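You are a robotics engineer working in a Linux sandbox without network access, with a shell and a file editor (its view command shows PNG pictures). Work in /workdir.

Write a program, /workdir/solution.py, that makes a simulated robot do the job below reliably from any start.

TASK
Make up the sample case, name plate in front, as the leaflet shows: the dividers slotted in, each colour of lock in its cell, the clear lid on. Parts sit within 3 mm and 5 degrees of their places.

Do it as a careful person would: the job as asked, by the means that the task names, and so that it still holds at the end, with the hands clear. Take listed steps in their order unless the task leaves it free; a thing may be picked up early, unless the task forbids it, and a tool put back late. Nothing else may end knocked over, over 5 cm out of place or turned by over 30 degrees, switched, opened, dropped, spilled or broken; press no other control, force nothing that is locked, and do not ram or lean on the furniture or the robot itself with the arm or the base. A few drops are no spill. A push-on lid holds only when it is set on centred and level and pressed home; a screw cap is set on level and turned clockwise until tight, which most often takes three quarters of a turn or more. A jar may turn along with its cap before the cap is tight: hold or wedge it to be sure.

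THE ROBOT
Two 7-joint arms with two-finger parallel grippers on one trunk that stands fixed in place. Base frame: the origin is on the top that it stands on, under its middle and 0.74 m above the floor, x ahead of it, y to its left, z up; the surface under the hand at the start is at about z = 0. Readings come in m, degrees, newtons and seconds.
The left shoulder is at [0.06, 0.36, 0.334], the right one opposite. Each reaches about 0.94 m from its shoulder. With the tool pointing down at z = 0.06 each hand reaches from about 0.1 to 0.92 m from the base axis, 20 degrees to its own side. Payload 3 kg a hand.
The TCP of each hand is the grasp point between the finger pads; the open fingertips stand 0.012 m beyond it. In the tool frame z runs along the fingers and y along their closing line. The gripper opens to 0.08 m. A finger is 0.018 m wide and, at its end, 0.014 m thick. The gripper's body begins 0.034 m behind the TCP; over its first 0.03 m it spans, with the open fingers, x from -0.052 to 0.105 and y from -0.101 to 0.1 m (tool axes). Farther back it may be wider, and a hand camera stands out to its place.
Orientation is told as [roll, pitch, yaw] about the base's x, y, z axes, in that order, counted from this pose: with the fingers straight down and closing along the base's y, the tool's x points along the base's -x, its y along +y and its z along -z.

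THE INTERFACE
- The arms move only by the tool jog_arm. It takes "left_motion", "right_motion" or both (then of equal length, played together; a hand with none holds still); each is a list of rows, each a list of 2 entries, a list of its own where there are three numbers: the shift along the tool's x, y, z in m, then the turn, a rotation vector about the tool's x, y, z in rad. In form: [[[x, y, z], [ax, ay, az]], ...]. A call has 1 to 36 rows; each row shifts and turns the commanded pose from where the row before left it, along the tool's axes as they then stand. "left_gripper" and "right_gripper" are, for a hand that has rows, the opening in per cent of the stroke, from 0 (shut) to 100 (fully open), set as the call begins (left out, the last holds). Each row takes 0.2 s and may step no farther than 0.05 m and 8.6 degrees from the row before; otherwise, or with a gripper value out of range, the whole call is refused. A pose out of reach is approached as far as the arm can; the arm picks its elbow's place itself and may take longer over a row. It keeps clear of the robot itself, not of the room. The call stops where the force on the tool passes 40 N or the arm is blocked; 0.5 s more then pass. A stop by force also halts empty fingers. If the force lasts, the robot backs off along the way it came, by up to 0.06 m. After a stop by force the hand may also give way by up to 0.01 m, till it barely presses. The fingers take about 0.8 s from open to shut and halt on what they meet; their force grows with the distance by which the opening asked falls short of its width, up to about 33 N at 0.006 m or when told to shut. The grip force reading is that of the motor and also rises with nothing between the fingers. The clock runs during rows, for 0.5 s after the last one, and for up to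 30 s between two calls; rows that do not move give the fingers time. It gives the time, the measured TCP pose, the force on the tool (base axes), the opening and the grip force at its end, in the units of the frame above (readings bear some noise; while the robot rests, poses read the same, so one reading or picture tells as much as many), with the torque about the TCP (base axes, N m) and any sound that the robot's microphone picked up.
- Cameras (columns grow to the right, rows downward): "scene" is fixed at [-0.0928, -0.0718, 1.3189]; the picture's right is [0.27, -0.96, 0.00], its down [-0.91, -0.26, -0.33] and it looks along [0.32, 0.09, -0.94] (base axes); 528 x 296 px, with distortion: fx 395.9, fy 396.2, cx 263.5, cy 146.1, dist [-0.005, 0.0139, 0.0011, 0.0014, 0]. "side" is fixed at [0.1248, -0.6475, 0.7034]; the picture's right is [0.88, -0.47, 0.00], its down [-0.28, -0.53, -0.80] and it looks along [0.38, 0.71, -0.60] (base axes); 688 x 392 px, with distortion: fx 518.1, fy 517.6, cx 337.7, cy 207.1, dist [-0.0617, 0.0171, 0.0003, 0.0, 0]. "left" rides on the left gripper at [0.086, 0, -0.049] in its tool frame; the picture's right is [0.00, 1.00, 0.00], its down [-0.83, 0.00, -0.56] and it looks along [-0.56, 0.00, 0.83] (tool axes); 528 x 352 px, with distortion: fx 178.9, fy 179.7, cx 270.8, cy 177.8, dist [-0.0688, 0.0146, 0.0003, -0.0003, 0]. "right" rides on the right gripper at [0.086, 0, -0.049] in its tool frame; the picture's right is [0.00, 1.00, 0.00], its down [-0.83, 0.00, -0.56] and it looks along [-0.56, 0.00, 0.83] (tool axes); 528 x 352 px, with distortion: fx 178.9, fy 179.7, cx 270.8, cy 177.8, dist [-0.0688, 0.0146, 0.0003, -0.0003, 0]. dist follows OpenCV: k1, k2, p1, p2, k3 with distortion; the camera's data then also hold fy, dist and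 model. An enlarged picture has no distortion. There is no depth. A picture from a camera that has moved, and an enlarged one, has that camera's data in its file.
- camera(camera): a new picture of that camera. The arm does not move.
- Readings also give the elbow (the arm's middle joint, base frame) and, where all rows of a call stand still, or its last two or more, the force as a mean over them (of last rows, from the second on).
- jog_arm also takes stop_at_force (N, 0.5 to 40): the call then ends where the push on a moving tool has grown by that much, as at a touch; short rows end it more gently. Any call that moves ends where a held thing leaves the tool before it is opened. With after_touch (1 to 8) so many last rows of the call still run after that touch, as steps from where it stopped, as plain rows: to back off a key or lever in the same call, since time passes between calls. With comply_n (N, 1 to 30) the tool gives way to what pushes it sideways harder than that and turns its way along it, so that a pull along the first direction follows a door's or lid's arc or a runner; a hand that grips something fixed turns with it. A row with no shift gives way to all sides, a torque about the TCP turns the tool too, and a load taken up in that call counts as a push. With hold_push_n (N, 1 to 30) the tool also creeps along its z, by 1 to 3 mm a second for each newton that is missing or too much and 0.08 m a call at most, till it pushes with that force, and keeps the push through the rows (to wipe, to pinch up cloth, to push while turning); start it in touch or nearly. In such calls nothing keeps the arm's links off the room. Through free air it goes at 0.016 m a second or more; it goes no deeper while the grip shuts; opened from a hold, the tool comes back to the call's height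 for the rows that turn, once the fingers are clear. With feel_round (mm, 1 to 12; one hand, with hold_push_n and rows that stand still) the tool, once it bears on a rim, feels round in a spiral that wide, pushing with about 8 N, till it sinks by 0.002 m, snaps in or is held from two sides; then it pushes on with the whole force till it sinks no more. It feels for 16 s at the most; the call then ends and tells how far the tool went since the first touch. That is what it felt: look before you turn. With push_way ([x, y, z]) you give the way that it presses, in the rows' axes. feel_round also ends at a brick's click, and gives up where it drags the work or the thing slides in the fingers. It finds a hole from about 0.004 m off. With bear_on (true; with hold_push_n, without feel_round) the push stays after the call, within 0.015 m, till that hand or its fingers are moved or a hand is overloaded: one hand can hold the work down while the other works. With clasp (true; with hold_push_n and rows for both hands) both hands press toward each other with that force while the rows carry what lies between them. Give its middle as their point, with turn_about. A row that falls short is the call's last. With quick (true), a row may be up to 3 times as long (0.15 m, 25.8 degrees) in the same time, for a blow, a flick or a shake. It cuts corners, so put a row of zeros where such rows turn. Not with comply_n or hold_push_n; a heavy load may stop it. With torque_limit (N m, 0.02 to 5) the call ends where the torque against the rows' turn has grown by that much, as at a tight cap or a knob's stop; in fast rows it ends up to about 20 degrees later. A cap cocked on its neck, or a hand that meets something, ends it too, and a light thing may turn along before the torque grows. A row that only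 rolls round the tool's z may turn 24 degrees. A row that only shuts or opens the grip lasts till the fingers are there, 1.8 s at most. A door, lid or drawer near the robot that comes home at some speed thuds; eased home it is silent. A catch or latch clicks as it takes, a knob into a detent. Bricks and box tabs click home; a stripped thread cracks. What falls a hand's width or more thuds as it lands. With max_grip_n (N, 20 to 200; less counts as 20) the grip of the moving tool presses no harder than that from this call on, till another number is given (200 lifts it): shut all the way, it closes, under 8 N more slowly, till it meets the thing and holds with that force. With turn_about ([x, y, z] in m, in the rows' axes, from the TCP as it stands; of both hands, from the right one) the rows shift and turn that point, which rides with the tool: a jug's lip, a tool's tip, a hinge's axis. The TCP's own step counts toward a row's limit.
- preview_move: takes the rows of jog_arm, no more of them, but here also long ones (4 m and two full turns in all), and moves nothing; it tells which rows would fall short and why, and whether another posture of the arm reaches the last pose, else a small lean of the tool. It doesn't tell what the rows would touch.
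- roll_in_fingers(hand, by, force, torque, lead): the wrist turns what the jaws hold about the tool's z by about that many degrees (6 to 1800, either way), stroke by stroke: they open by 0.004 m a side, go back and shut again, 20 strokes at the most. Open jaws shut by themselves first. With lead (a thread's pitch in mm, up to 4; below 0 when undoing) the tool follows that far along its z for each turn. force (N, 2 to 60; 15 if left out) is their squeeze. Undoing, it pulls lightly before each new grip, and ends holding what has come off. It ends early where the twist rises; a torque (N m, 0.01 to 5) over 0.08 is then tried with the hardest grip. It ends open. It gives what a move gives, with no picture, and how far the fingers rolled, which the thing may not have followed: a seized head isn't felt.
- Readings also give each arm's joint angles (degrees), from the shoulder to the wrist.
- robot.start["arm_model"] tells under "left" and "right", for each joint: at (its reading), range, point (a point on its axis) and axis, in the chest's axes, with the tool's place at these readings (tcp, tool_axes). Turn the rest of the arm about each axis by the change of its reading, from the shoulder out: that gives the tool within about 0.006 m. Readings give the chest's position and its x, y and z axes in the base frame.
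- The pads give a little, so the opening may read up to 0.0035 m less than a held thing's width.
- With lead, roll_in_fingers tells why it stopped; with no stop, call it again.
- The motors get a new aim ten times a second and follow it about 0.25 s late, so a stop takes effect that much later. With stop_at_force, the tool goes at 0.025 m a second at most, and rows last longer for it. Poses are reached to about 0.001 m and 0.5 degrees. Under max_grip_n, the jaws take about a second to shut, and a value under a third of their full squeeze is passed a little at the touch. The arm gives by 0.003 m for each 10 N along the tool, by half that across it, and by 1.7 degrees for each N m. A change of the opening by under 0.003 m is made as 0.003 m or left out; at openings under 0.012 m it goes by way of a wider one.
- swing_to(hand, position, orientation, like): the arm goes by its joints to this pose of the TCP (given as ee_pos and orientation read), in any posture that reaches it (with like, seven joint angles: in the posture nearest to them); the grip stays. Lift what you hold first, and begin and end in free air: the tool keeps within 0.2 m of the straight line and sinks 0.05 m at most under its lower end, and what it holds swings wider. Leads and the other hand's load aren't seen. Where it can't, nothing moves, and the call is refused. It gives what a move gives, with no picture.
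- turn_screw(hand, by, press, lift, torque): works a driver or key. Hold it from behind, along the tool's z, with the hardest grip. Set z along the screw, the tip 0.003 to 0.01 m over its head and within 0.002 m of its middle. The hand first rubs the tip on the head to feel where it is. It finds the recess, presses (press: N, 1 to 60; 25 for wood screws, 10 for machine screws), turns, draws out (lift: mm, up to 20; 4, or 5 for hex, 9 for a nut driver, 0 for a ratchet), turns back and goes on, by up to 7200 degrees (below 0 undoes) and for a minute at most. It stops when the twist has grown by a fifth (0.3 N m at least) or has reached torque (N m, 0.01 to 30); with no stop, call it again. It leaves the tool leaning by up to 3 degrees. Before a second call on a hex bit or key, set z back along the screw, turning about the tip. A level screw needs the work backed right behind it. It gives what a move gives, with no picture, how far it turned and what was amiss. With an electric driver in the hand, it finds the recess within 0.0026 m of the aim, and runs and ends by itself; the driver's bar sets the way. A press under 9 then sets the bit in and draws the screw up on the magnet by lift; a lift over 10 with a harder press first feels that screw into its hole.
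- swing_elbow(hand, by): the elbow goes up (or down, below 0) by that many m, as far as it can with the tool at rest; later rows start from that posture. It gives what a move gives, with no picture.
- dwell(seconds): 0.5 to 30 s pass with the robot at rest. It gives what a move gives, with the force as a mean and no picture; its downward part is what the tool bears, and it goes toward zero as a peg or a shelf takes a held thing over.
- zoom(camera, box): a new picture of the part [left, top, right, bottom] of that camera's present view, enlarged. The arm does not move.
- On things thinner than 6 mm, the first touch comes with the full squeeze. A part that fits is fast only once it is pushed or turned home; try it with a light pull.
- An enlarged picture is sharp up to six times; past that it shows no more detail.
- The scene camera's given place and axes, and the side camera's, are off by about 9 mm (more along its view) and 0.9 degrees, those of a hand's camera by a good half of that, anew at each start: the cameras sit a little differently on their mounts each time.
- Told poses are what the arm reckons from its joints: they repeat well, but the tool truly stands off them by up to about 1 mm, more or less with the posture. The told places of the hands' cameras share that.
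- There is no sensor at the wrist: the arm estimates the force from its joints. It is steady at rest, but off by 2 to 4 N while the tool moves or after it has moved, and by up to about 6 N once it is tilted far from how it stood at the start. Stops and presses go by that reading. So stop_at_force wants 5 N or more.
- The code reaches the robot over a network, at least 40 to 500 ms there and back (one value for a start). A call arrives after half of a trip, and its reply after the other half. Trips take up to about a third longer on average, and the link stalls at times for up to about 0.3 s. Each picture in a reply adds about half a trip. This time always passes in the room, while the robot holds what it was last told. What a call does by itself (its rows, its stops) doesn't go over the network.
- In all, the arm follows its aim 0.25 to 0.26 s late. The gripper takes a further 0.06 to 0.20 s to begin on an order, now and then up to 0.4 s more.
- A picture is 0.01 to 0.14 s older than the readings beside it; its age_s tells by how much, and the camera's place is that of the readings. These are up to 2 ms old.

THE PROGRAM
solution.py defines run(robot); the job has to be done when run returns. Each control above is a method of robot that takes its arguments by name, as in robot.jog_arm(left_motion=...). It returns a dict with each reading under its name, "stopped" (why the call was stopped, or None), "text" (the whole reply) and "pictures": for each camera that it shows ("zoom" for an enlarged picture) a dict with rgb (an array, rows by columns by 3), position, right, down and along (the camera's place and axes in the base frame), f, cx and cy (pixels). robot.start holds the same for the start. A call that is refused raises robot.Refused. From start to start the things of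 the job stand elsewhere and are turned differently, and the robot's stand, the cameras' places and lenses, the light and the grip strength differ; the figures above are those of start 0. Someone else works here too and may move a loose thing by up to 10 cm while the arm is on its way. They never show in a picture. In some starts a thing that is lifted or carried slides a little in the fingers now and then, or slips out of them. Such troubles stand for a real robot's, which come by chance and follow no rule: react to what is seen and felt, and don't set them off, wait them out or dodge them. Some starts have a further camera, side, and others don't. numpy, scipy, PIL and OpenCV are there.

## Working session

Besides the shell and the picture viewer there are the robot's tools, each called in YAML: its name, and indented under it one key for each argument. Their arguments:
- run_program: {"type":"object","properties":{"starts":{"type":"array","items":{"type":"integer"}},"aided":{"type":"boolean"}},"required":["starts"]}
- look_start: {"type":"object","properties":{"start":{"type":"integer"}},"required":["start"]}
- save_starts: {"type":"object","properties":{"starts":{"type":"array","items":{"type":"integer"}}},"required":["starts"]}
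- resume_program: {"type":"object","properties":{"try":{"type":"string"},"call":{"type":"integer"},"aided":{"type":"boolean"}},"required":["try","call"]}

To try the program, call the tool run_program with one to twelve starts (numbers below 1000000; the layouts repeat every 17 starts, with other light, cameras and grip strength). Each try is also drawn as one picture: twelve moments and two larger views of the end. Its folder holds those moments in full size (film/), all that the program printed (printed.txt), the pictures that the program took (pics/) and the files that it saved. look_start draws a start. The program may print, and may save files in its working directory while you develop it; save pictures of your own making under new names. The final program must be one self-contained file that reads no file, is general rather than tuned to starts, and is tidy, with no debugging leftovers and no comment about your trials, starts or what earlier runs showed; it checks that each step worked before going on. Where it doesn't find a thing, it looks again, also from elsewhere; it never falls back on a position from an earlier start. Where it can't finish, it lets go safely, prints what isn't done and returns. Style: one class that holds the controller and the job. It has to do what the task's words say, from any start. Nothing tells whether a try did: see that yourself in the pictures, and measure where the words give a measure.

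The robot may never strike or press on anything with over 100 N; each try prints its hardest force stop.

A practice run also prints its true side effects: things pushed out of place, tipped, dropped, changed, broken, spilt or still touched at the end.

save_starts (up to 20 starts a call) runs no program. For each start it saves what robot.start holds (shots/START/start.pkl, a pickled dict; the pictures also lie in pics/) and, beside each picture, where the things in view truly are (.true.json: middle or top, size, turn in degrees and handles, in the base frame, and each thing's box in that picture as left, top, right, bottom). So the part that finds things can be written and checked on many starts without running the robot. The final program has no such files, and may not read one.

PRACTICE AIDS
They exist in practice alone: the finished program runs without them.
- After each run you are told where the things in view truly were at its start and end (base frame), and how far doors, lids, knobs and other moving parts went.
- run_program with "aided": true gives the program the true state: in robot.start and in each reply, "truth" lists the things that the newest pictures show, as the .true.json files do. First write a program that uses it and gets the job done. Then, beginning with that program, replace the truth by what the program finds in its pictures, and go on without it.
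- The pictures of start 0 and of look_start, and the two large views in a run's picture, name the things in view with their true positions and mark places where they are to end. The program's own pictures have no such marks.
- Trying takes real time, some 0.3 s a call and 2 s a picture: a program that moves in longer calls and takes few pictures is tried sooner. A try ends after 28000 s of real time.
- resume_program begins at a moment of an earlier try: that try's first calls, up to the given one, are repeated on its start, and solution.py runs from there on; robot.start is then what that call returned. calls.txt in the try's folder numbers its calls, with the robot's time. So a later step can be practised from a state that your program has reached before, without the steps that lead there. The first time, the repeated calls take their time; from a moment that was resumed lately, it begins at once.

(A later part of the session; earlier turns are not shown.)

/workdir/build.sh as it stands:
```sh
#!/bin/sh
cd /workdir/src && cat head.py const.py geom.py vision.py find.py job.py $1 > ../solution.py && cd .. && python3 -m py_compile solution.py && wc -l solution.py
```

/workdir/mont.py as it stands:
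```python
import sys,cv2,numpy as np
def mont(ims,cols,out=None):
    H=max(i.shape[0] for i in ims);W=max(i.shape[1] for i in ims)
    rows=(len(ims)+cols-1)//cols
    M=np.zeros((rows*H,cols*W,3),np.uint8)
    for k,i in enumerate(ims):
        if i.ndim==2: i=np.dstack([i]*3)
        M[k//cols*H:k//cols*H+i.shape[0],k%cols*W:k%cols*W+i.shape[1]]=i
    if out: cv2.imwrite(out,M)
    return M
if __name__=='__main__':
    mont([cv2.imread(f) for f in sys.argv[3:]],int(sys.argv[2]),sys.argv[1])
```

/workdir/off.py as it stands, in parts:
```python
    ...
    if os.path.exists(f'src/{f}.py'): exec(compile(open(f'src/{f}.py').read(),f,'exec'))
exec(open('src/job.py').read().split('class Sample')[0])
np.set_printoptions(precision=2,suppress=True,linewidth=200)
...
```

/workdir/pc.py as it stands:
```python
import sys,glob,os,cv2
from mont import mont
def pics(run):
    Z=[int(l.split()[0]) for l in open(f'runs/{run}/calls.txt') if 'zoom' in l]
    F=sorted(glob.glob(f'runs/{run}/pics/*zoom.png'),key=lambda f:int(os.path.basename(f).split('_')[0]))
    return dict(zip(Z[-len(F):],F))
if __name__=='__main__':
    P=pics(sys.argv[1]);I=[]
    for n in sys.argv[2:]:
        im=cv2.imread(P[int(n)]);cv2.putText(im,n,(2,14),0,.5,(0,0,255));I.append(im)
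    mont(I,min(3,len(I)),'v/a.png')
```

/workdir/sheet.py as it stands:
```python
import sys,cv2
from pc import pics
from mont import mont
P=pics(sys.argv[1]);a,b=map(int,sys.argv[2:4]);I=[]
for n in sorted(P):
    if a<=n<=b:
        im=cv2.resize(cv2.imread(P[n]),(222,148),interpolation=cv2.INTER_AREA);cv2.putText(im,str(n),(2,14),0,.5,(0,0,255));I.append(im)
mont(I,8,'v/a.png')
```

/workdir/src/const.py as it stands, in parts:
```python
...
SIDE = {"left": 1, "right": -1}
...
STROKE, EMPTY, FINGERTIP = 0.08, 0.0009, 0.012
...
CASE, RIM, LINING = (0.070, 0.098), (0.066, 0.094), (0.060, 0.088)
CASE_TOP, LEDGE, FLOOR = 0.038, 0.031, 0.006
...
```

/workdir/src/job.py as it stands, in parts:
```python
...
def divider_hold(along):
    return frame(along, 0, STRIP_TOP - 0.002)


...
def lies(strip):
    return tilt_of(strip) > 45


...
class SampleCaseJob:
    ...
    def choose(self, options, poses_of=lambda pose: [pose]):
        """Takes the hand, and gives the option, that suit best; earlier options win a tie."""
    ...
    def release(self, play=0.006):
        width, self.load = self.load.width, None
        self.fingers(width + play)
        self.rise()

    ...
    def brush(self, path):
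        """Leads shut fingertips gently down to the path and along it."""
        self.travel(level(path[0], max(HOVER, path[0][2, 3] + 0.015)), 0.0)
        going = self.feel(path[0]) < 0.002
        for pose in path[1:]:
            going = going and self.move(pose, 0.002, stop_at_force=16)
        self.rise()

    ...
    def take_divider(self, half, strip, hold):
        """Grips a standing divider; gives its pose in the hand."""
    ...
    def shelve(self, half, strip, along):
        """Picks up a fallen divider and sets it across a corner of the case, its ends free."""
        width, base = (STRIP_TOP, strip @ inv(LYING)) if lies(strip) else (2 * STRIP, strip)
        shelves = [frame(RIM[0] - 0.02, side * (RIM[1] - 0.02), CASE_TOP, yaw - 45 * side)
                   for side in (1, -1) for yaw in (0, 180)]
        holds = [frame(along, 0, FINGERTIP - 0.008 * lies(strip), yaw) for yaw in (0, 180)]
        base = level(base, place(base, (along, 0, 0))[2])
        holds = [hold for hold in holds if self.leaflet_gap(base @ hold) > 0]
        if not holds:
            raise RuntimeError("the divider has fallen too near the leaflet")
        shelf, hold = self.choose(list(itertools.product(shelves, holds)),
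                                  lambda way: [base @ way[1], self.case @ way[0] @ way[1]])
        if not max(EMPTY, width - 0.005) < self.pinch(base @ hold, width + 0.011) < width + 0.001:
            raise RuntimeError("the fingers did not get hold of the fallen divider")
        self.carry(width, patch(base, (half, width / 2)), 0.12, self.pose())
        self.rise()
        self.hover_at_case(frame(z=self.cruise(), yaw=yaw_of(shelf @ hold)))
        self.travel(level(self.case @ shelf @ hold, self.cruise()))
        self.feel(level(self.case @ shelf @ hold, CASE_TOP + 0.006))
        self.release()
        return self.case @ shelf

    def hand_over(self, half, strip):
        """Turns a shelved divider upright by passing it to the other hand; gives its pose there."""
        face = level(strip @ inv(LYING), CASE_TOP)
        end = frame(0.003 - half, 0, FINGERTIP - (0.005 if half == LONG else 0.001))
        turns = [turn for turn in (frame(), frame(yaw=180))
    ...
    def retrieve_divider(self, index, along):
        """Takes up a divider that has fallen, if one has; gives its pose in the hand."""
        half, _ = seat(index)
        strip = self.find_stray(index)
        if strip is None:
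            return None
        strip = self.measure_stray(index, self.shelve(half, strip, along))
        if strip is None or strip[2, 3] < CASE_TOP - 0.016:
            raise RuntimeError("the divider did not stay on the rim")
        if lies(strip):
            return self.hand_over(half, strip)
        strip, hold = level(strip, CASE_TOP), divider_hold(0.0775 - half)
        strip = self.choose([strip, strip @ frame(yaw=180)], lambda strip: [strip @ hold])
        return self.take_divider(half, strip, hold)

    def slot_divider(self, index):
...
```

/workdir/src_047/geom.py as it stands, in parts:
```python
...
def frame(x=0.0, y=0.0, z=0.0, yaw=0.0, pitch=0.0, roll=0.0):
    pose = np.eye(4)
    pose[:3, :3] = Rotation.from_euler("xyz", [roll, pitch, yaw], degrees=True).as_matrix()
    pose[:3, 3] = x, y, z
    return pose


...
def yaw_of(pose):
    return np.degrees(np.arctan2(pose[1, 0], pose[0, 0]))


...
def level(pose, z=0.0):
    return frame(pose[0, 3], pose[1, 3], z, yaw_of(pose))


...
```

View /workdir/v/a.png

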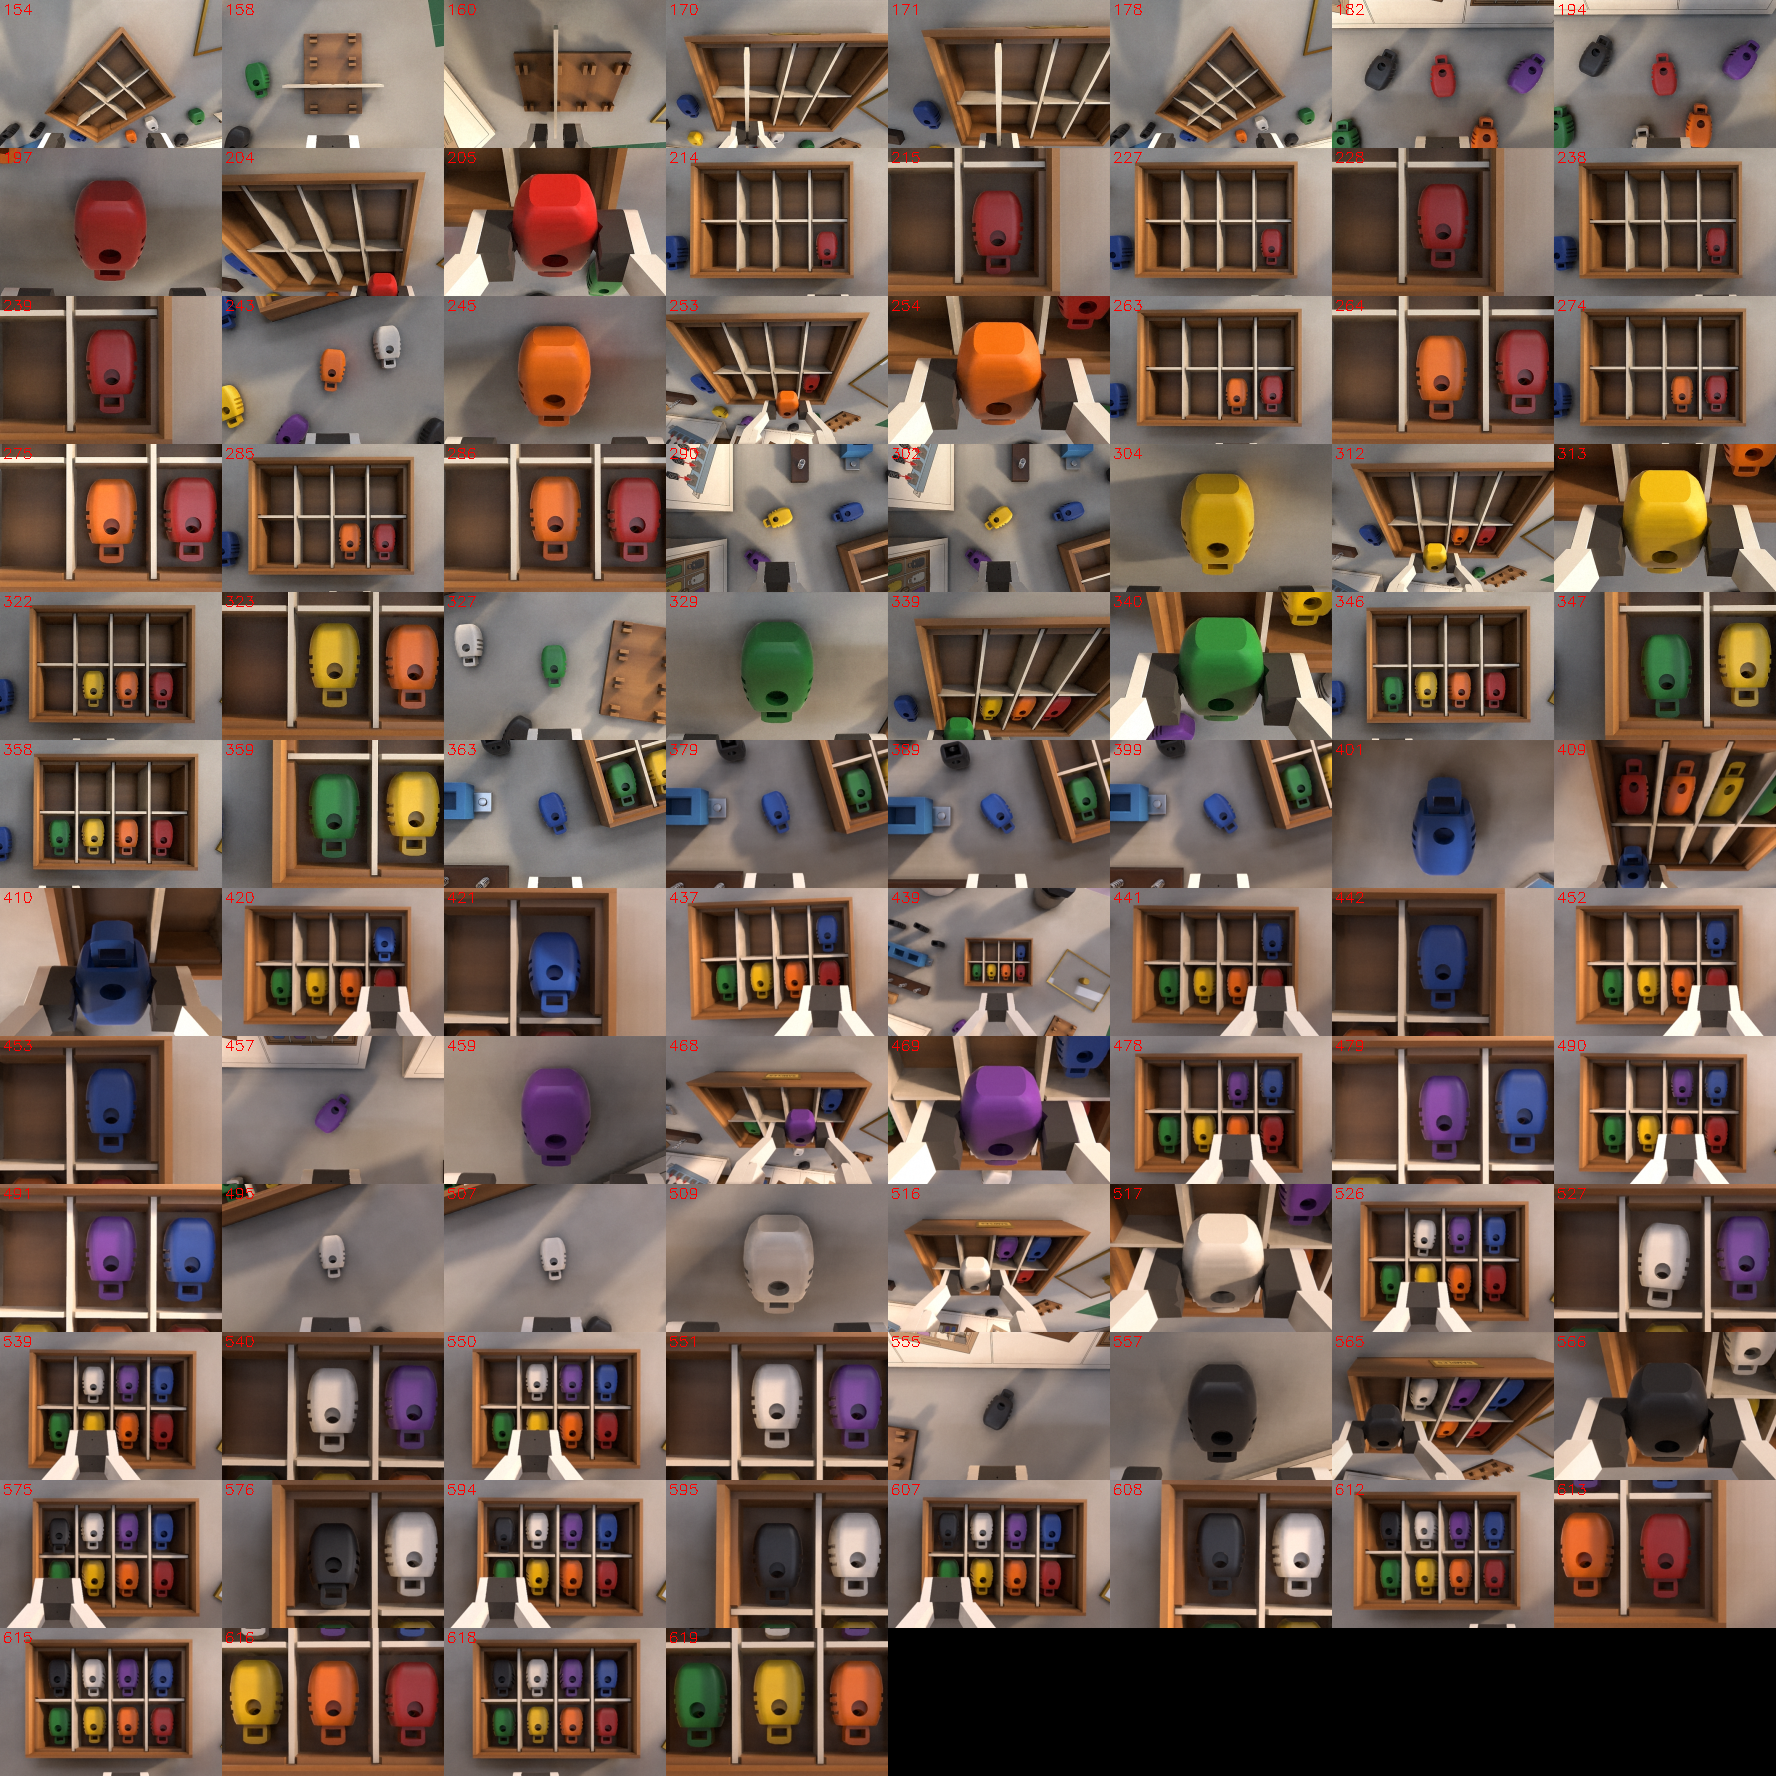

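```bash
cd /workdir && python3 sheet.py 069_start154 34 155; awk '$1>=34 && $1<=155{printf "%s:%s ",$1,substr($4,1,2)}' runs/069_start154/calls.txt
python3 - <<'E'
p='src/job.py';s=open(p).read()
def rep(a,b):
    global s
    assert s.count(a)==1,a
    s=s.replace(a,b)
rep('''        """Picks up a fallen divider and sets it across a corner of the case, its ends free."""
''','''        """Picks up a fallen divider and lays it flat across a corner of the case, its ends free."""
''')
rep('''        shelves = [frame(RIM[0] - 0.02, side * (RIM[1] - 0.02), CASE_TOP, yaw - 45 * side)
''','''        inset = 0.02 if lies(strip) else 0.029
        shelves = [frame(RIM[0] - inset, side * (RIM[1] - inset), CASE_TOP, yaw - 45 * side)
''')
rep('''        self.release()
        return self.case @ shelf
''','''        self.release()
        if not lies(strip):
            outward = np.sign(shelf[:3, 1] @ shelf[:3, 3])
            self.brush([self.case @ shelf @ frame(0, outward * y, 0.019 + FINGERTIP, yaw_of(hold))
                        for y in (-0.026, -0.005)])
        return self.case @ shelf
''')
rep('''        if strip is None or strip[2, 3] < CASE_TOP - 0.016:
            raise RuntimeError("the divider did not stay on the rim")
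        if lies(strip):
            return self.hand_over(half, strip)
        strip, hold = level(strip, CASE_TOP), divider_hold(0.0775 - half)
        strip = self.choose([strip, strip @ frame(yaw=180)], lambda strip: [strip @ hold])
        return self.take_divider(half, strip, hold)
''','''        if strip is None or not lies(strip) or strip[2, 3] < CASE_TOP - 0.016:
            raise RuntimeError("the divider does not lie flat on the rim")
        return self.hand_over(half, strip)
''')
open(p,'w').write(s)
open('src/exp4.py','w').write('''
_ONLY = 'divider 4'; _DONE = set(); _SET = {'hand': 'right', 'rack': frame(.449, .319, 0, 3), 'tries': [itertools.count(1) for _ in range(4)]}
_run = run
def run(robot):
    s = robot.dwell(seconds=.5); _SET['hand'] = min(SIDE, key=lambda h: s[h + '_ee_pos'][2]); _run(robot)
''')
E
./build.sh "dev.py exp4.py"
```

```text
34:jo 35:zo 36:jo 37:zo 38:jo 39:sw 40:jo 41:zo 42:jo 43:zo 44:jo 45:jo 46:jo 47:jo 48:jo 49:jo 50:jo 51:jo 52:jo 53:jo 54:zo 55:jo 56:zo 57:jo 58:jo 59:jo 60:jo 61:jo 62:jo 63:zo 64:zo 65:jo 66:jo 67:jo 68:jo 69:jo 70:dw 71:jo 72:dw 73:jo 74:jo 75:zo 76:zo 77:jo 78:jo 79:jo 80:jo 81:dw 82:jo 83:dw 84:jo 85:dw 86:jo 87:jo 88:zo 89:jo 90:zo 91:jo 92:zo 93:jo 94:zo 95:zo 96:jo 97:jo 98:jo 99:jo 100:jo 101:dw 102:jo 103:dw 104:jo 105:jo 106:jo 107:jo 108:zo 109:jo 110:sw 111:jo 112:zo 113:jo 114:zo 115:jo 116:jo 117:jo 118:jo 119:jo 120:zo 121:zo 122:jo 123:jo 124:dw 125:jo 126:jo 127:jo 128:zo 129:jo 130:sw 131:jo 132:zo 133:jo 134:zo 135:jo 136:jo 137:jo 138:jo 139:jo 140:jo 141:jo 142:jo 143:zo 144:zo 145:jo 146:jo 147:jo 148:jo 149:jo 150:dw 151:jo 152:jo 153:jo 154:zo 155:jo 1834 solution.py
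```

View /workdir/v/a.png

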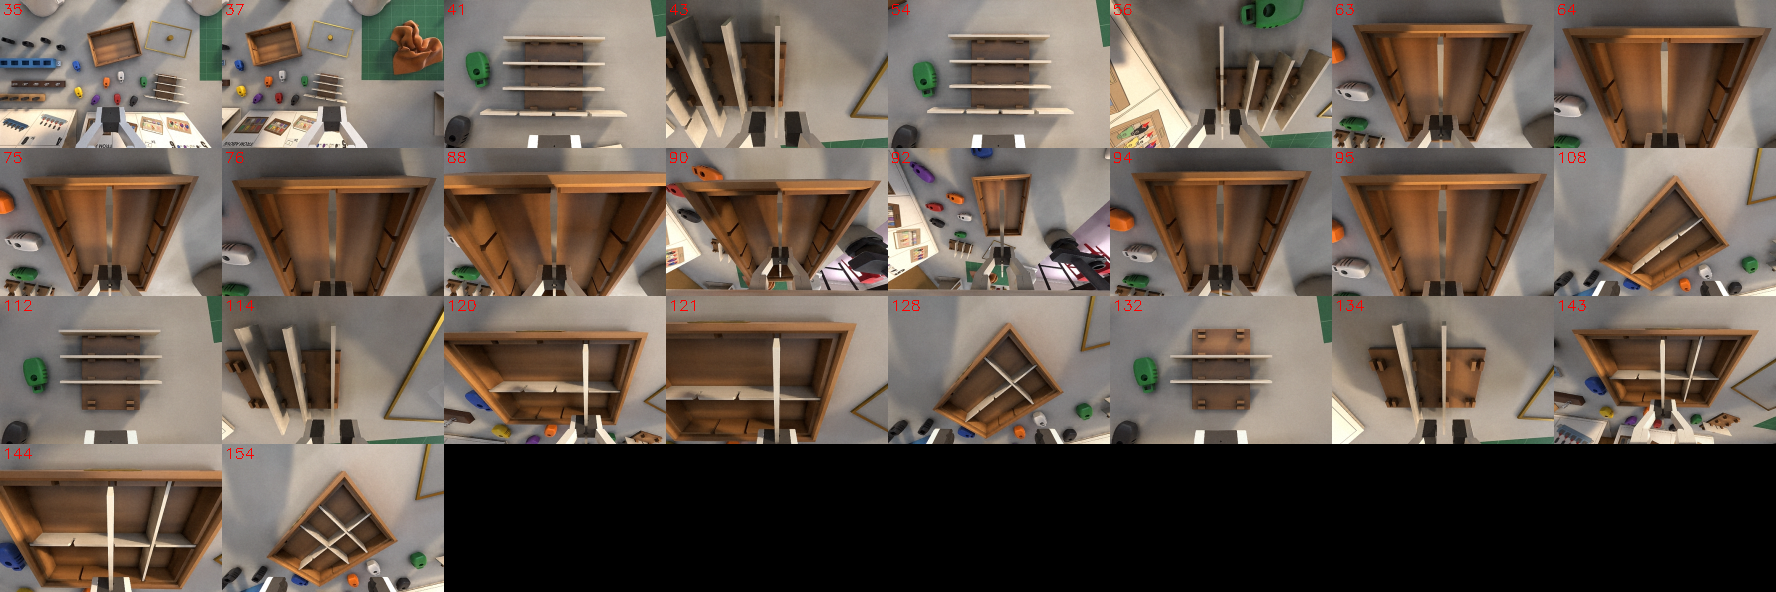

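resume_program:
  try: "069_start168"
  call: 183
  aided: true

```text
start 168: the program ran to its end; ended at 834 s after 118 calls; force stops 0; side effects: none; picture: runs/070_start168/film.png
truly, at the start (base frame, m): sample case middle [0.295, 0.008, 0.019], turned -88.0 degrees; long divider middle [0.497, 0.321, 0.017], turned -87.0 degrees; short divider middle [0.401, 0.316, 0.017], turned -87.0 degrees; short divider middle [0.433, 0.318, 0.017], turned -87.0 degrees; short divider middle [0.465, 0.32, 0.017], turned -87.0 degrees; red sample lock middle [0.5, 0.081, 0.009], turned -86.0 degrees; orange sample lock middle [0.425, 0.018, 0.009], turned -84.0 degrees; yellow sample lock middle [0.503, -0.041, 0.009], turned -87.0 degrees; green sample lock middle [0.403, 0.191, 0.009], turned -85.0 degrees; blue sample lock middle [0.424, -0.061, 0.009], turned 32.0 degrees; purple sample lock middle [0.495, 0.009, 0.009], turned -103.0 degrees; white sample lock middle [0.428, 0.1, 0.009], turned -73.0 degrees; black sample lock middle [0.498, 0.186, 0.009], turned -97.0 degrees; clear case lid middle [0.268, 0.303, 0.012], turned -112.0 degrees; sample leaflet middle [0.639, 0.16, 0.133], turned -90.0 degrees; divider holder middle [0.449, 0.319, 0.007], turned -87.0 degrees
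truly, at the end (base frame, m): sample case middle [0.296, 0.009, 0.019], turned -88.0 degrees; long divider middle [0.296, 0.009, 0.018], turned -88.0 degrees; short divider middle [0.295, 0.053, 0.018], turned 2.0 degrees; short divider middle [0.296, 0.009, 0.018], turned 2.0 degrees; short divider middle [0.297, -0.036, 0.018], turned 2.0 degrees; red sample lock middle [0.5, 0.081, 0.009], turned -86.0 degrees; orange sample lock middle [0.425, 0.018, 0.009], turned -84.0 degrees; yellow sample lock middle [0.503, -0.041, 0.009], turned -87.0 degrees; green sample lock middle [0.403, 0.191, 0.009], turned -85.0 degrees; blue sample lock middle [0.398, -0.123, 0.009], turned 35.0 degrees; purple sample lock middle [0.495, 0.009, 0.009], turned -103.0 degrees; white sample lock middle [0.428, 0.1, 0.009], turned -73.0 degrees; black sample lock middle [0.498, 0.186, 0.009], turned -97.0 degrees; clear case lid middle [0.267, 0.303, 0.012], turned -112.0 degrees; return spring middle [0.46, -0.625, 0.023], turned -90.0 degrees; return spring middle [0.46, -0.69, 0.023], turned -90.0 degrees
slot in divider 4: the fingers did not get hold of the fallen divider
The case is made up.
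13 worst mm 336.1 deg 120 tilt 0
```

```bash
cd /workdir && python3 pc.py 069_start154 63 64 75 76 88 90 92 94 95; sed -n '/STEP look over/,/STEP slot/p' runs/070_start168/dev.txt | grep -v -E 'STOP|fit ' | cut -c1-200; awk '$1>=62 && $1<=108{printf "%s:%s:%s ",$1,$2,substr($4,1,2)}' runs/069_start154/calls.txt; echo; grep -h 'feel insert_divider' runs/0[2-6]*/dev.txt | awk '{print int($5)}' | sort -n | uniq -c | tr '\n' ';'
```

```text
[13 t551] STEP look over the table True
[15 t594] stray False []
[16 t602] stray (array([436.4, 285. ,  22.9, -73.9]), np.True_, -1) [([0.426, 0.284, 0.012], -72.0, 111)]
[17 t614] stray (array([436.2, 285.5,  18.5, -72.7]), np.True_, -8) [([0.426, 0.284, 0.012], -72.0, 111)]
[17 t638] feel pinch<shelve<retrieve_divider 9.1 [ 0.6 -0.6  9.1  0.2  0.1  0.1] [0.9, 0.7, 0.5]
[17 t640] pinch right 0.0073
[17 t644] TROUBLE the fingers did not get hold of the fallen divider right 
[19 t657] stray False []
[20 t665] stray (array([432.6, 284.5,  21.6, -77.5]), np.True_, -1) [([0.422, 0.284, 0.012], -76.0, 111)]
[21 t677] stray (array([432.5, 285. ,  18.1, -76.7]), np.True_, -8) [([0.422, 0.284, 0.012], -76.0, 111)]
[21 t699] feel pinch<shelve<retrieve_divider 3.4 [ 0.2 -0.6  3.4  0.   0.  -0.1] [-0.7, -0.3, 5.4]
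[21 t701] pinch right 0.0219
[22 t721] feel shelve<retrieve_divider<slot_divider 5.8 [-0.7 -0.3  5.8  0.   0.  -0.1] [-0.5, 0.8, 0.1]
[23 t730] stray (array([348.1,  94. ,  39.7, -43.1]), np.True_, 3) [([0.34, 0.084, 0.039], -43.0, 90)]
[23 t755] feel grasp<hand_over<retrieve_divider 0.6 [ 0.3 -0.7  0.6  0.1 -0.2  0.2] [0.2, -0.4, 2.7]
[23 t757] grasp right [ 0.1 -0.5  0.8 -0.2 -0.   0.3] 0.023 [23.6, 28.7, 24.3, 131.5, -28.4, 24.4, -65.8]
[23 t796] handed to left 0.0024 [119.1, -30.0, -83.1, 141.0, 25.2, 19.1, -172.3]
[25 t817] feel insert_divider<slot_divider<attempt 3.1 [-0.7 -0.1  3.1 -0.3 -0.1  0.1] [0.3, 0.6, 0.4]
[26 t825] STEP slot in divider 4 True
62:180.0:jo 63:180.2:zo 64:180.5:zo 65:182.1:jo 66:183.3:jo 67:184.5:jo 68:185.8:jo 69:188.6:jo 70:190.2:dw 71:191.5:jo 72:193.2:dw 73:194.8:jo 74:196.2:jo 75:196.4:zo 76:196.7:zo 77:198.3:jo 78:199.6:jo 79:200.8:jo 80:203.4:jo 81:205.2:dw 82:206.5:jo 83:208.1:dw 84:209.3:jo 85:210.9:dw 86:212.6:jo 87:214.1:jo 88:214.2:zo 89:216.7:jo 90:216.8:zo 91:220.2:jo 92:220.3:zo 93:224.1:jo 94:224.2:zo 95:224.6:zo 96:226.3:jo 97:227.6:jo 98:228.8:jo 99:230.1:jo 100:232.6:jo 101:234.3:dw 102:235.5:jo 103:237.2:dw 104:238.8:jo 105:240.7:jo 106:242.7:jo 107:249.1:jo 108:249.3:zo 
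     55 1;    115 2;      9 3;      5 4;      2 6;      1 7;      1 11;      1 25;
```

View /workdir/v/a.png

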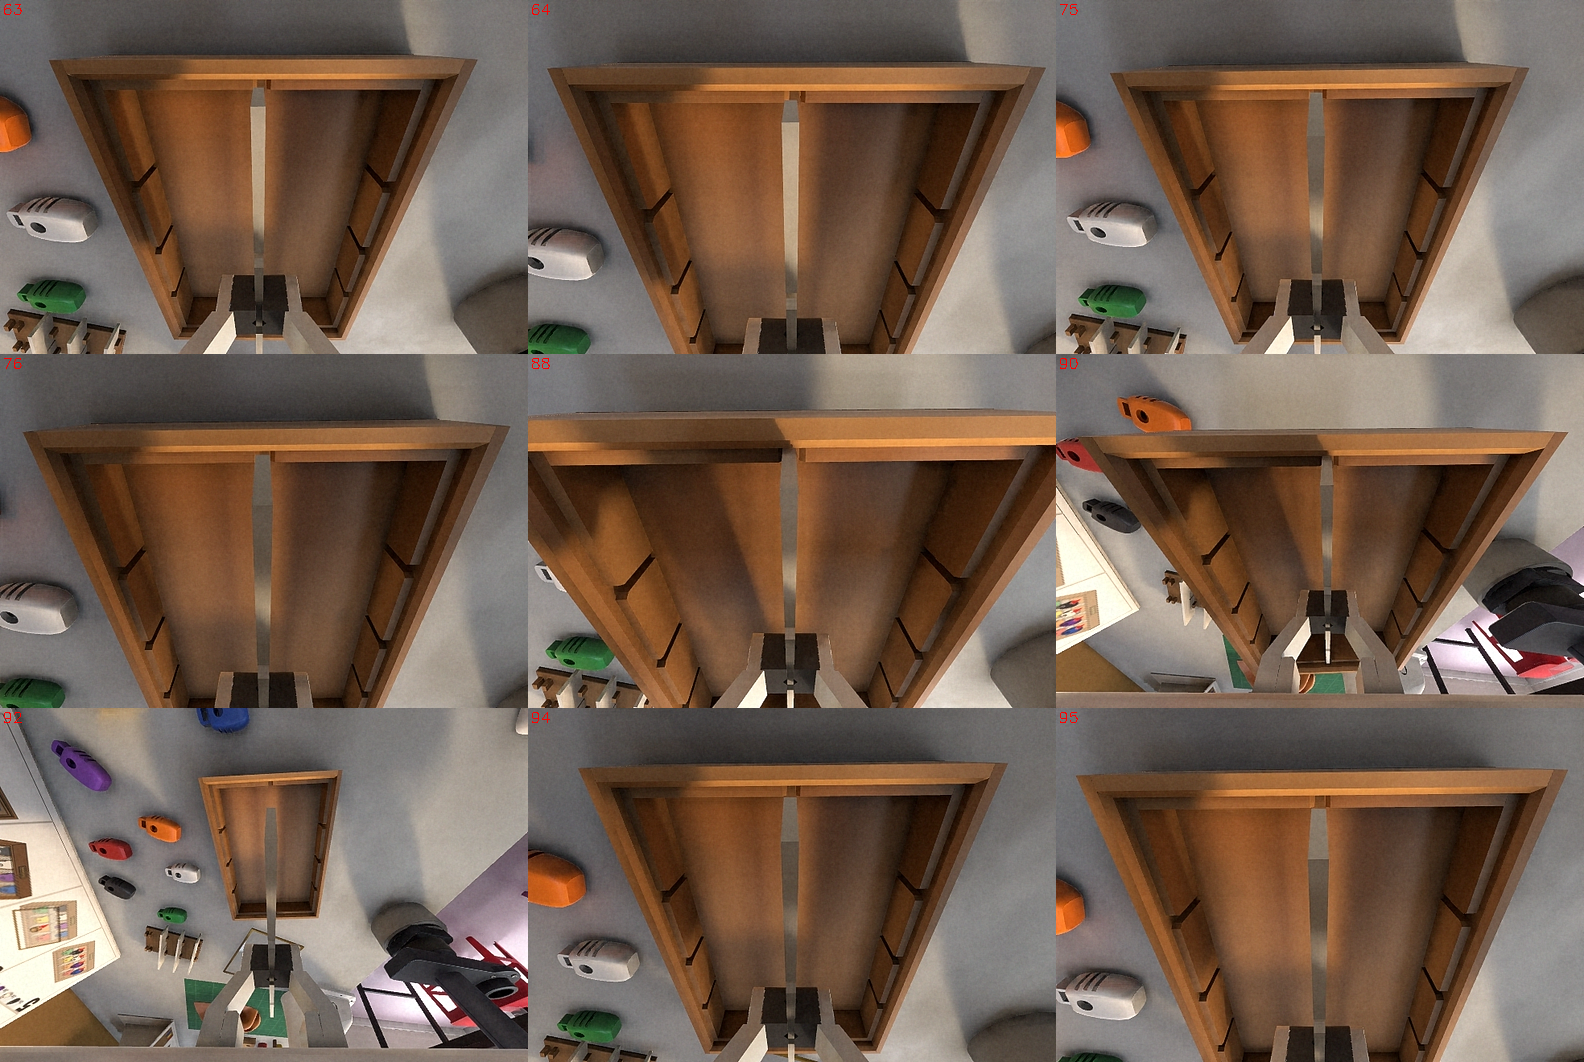

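```bash
cd /workdir && ls && ls src && wc -l src/*.py && cat src/exp4.py && cat build.sh
```

```text
__pycache__
base.py
build.sh
cand_047.py
cand_064.py
cand_068.py
cand_069.py
chk.py
e1.py
e2.py
e3.py
e4.py
e5.py
e6.py
e7.py
e8.py
ed.py
exp1.py
fit0.py
fit1.py
fit2.py
good_035.py
good_047.py
keep.py
lg.sh
lint.py
mont.py
off.py
pc.py
pics
r065.txt
r068.txt
r069.txt
res.sh
runs
seq.py
sheet.py
shots
solution.py
src
src_047
start0
t1.py
t10.py
t11.py
t12.py
t13.py
t14.py
t15.py
t16.py
t17.py
t18.py
t19.py
t2.py
t3.py
t4.py
t40.py
t41.py
t42.py
t43.py
t44.py
t45.py
t46.py
t47.py
t48.py
t5.py
t50.py
t51.py
t52.py
t53.py
t54.pkl
t54.py
t55.py
t56.py
t57.py
t58.py
t59.pkl
t59.py
t6.py
t60.py
t7.py
t8.py
t9.py
util.py
v
const.py
dev.py
exp.py
exp2.py
exp3.py
exp4.py
exp_drop.py
exp_slip.py
find.py
geom.py
head.py
job.py
job_before_handover.py.bak
vision.py
   43 src/const.py
  100 src/dev.py
   13 src/exp.py
   28 src/exp2.py
    2 src/exp3.py
    5 src/exp4.py
   16 src/exp_drop.py
   13 src/exp_slip.py
  256 src/find.py
   76 src/geom.py
   21 src/head.py
  995 src/job.py
  338 src/vision.py
 1906 total

_ONLY = 'divider 4'; _DONE = set(); _SET = {'hand': 'right', 'rack': frame(.449, .319, 0, 3), 'tries': [itertools.count(1) for _ in range(4)]}
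_run = run
def run(robot):
    s = robot.dwell(seconds=.5); _SET['hand'] = min(SIDE, key=lambda h: s[h + '_ee_pos'][2]); _run(robot)
#!/bin/sh
cd /workdir/src && cat head.py const.py geom.py vision.py find.py job.py $1 > ../solution.py && cd .. && python3 -m py_compile solution.py && wc -l solution.py
```

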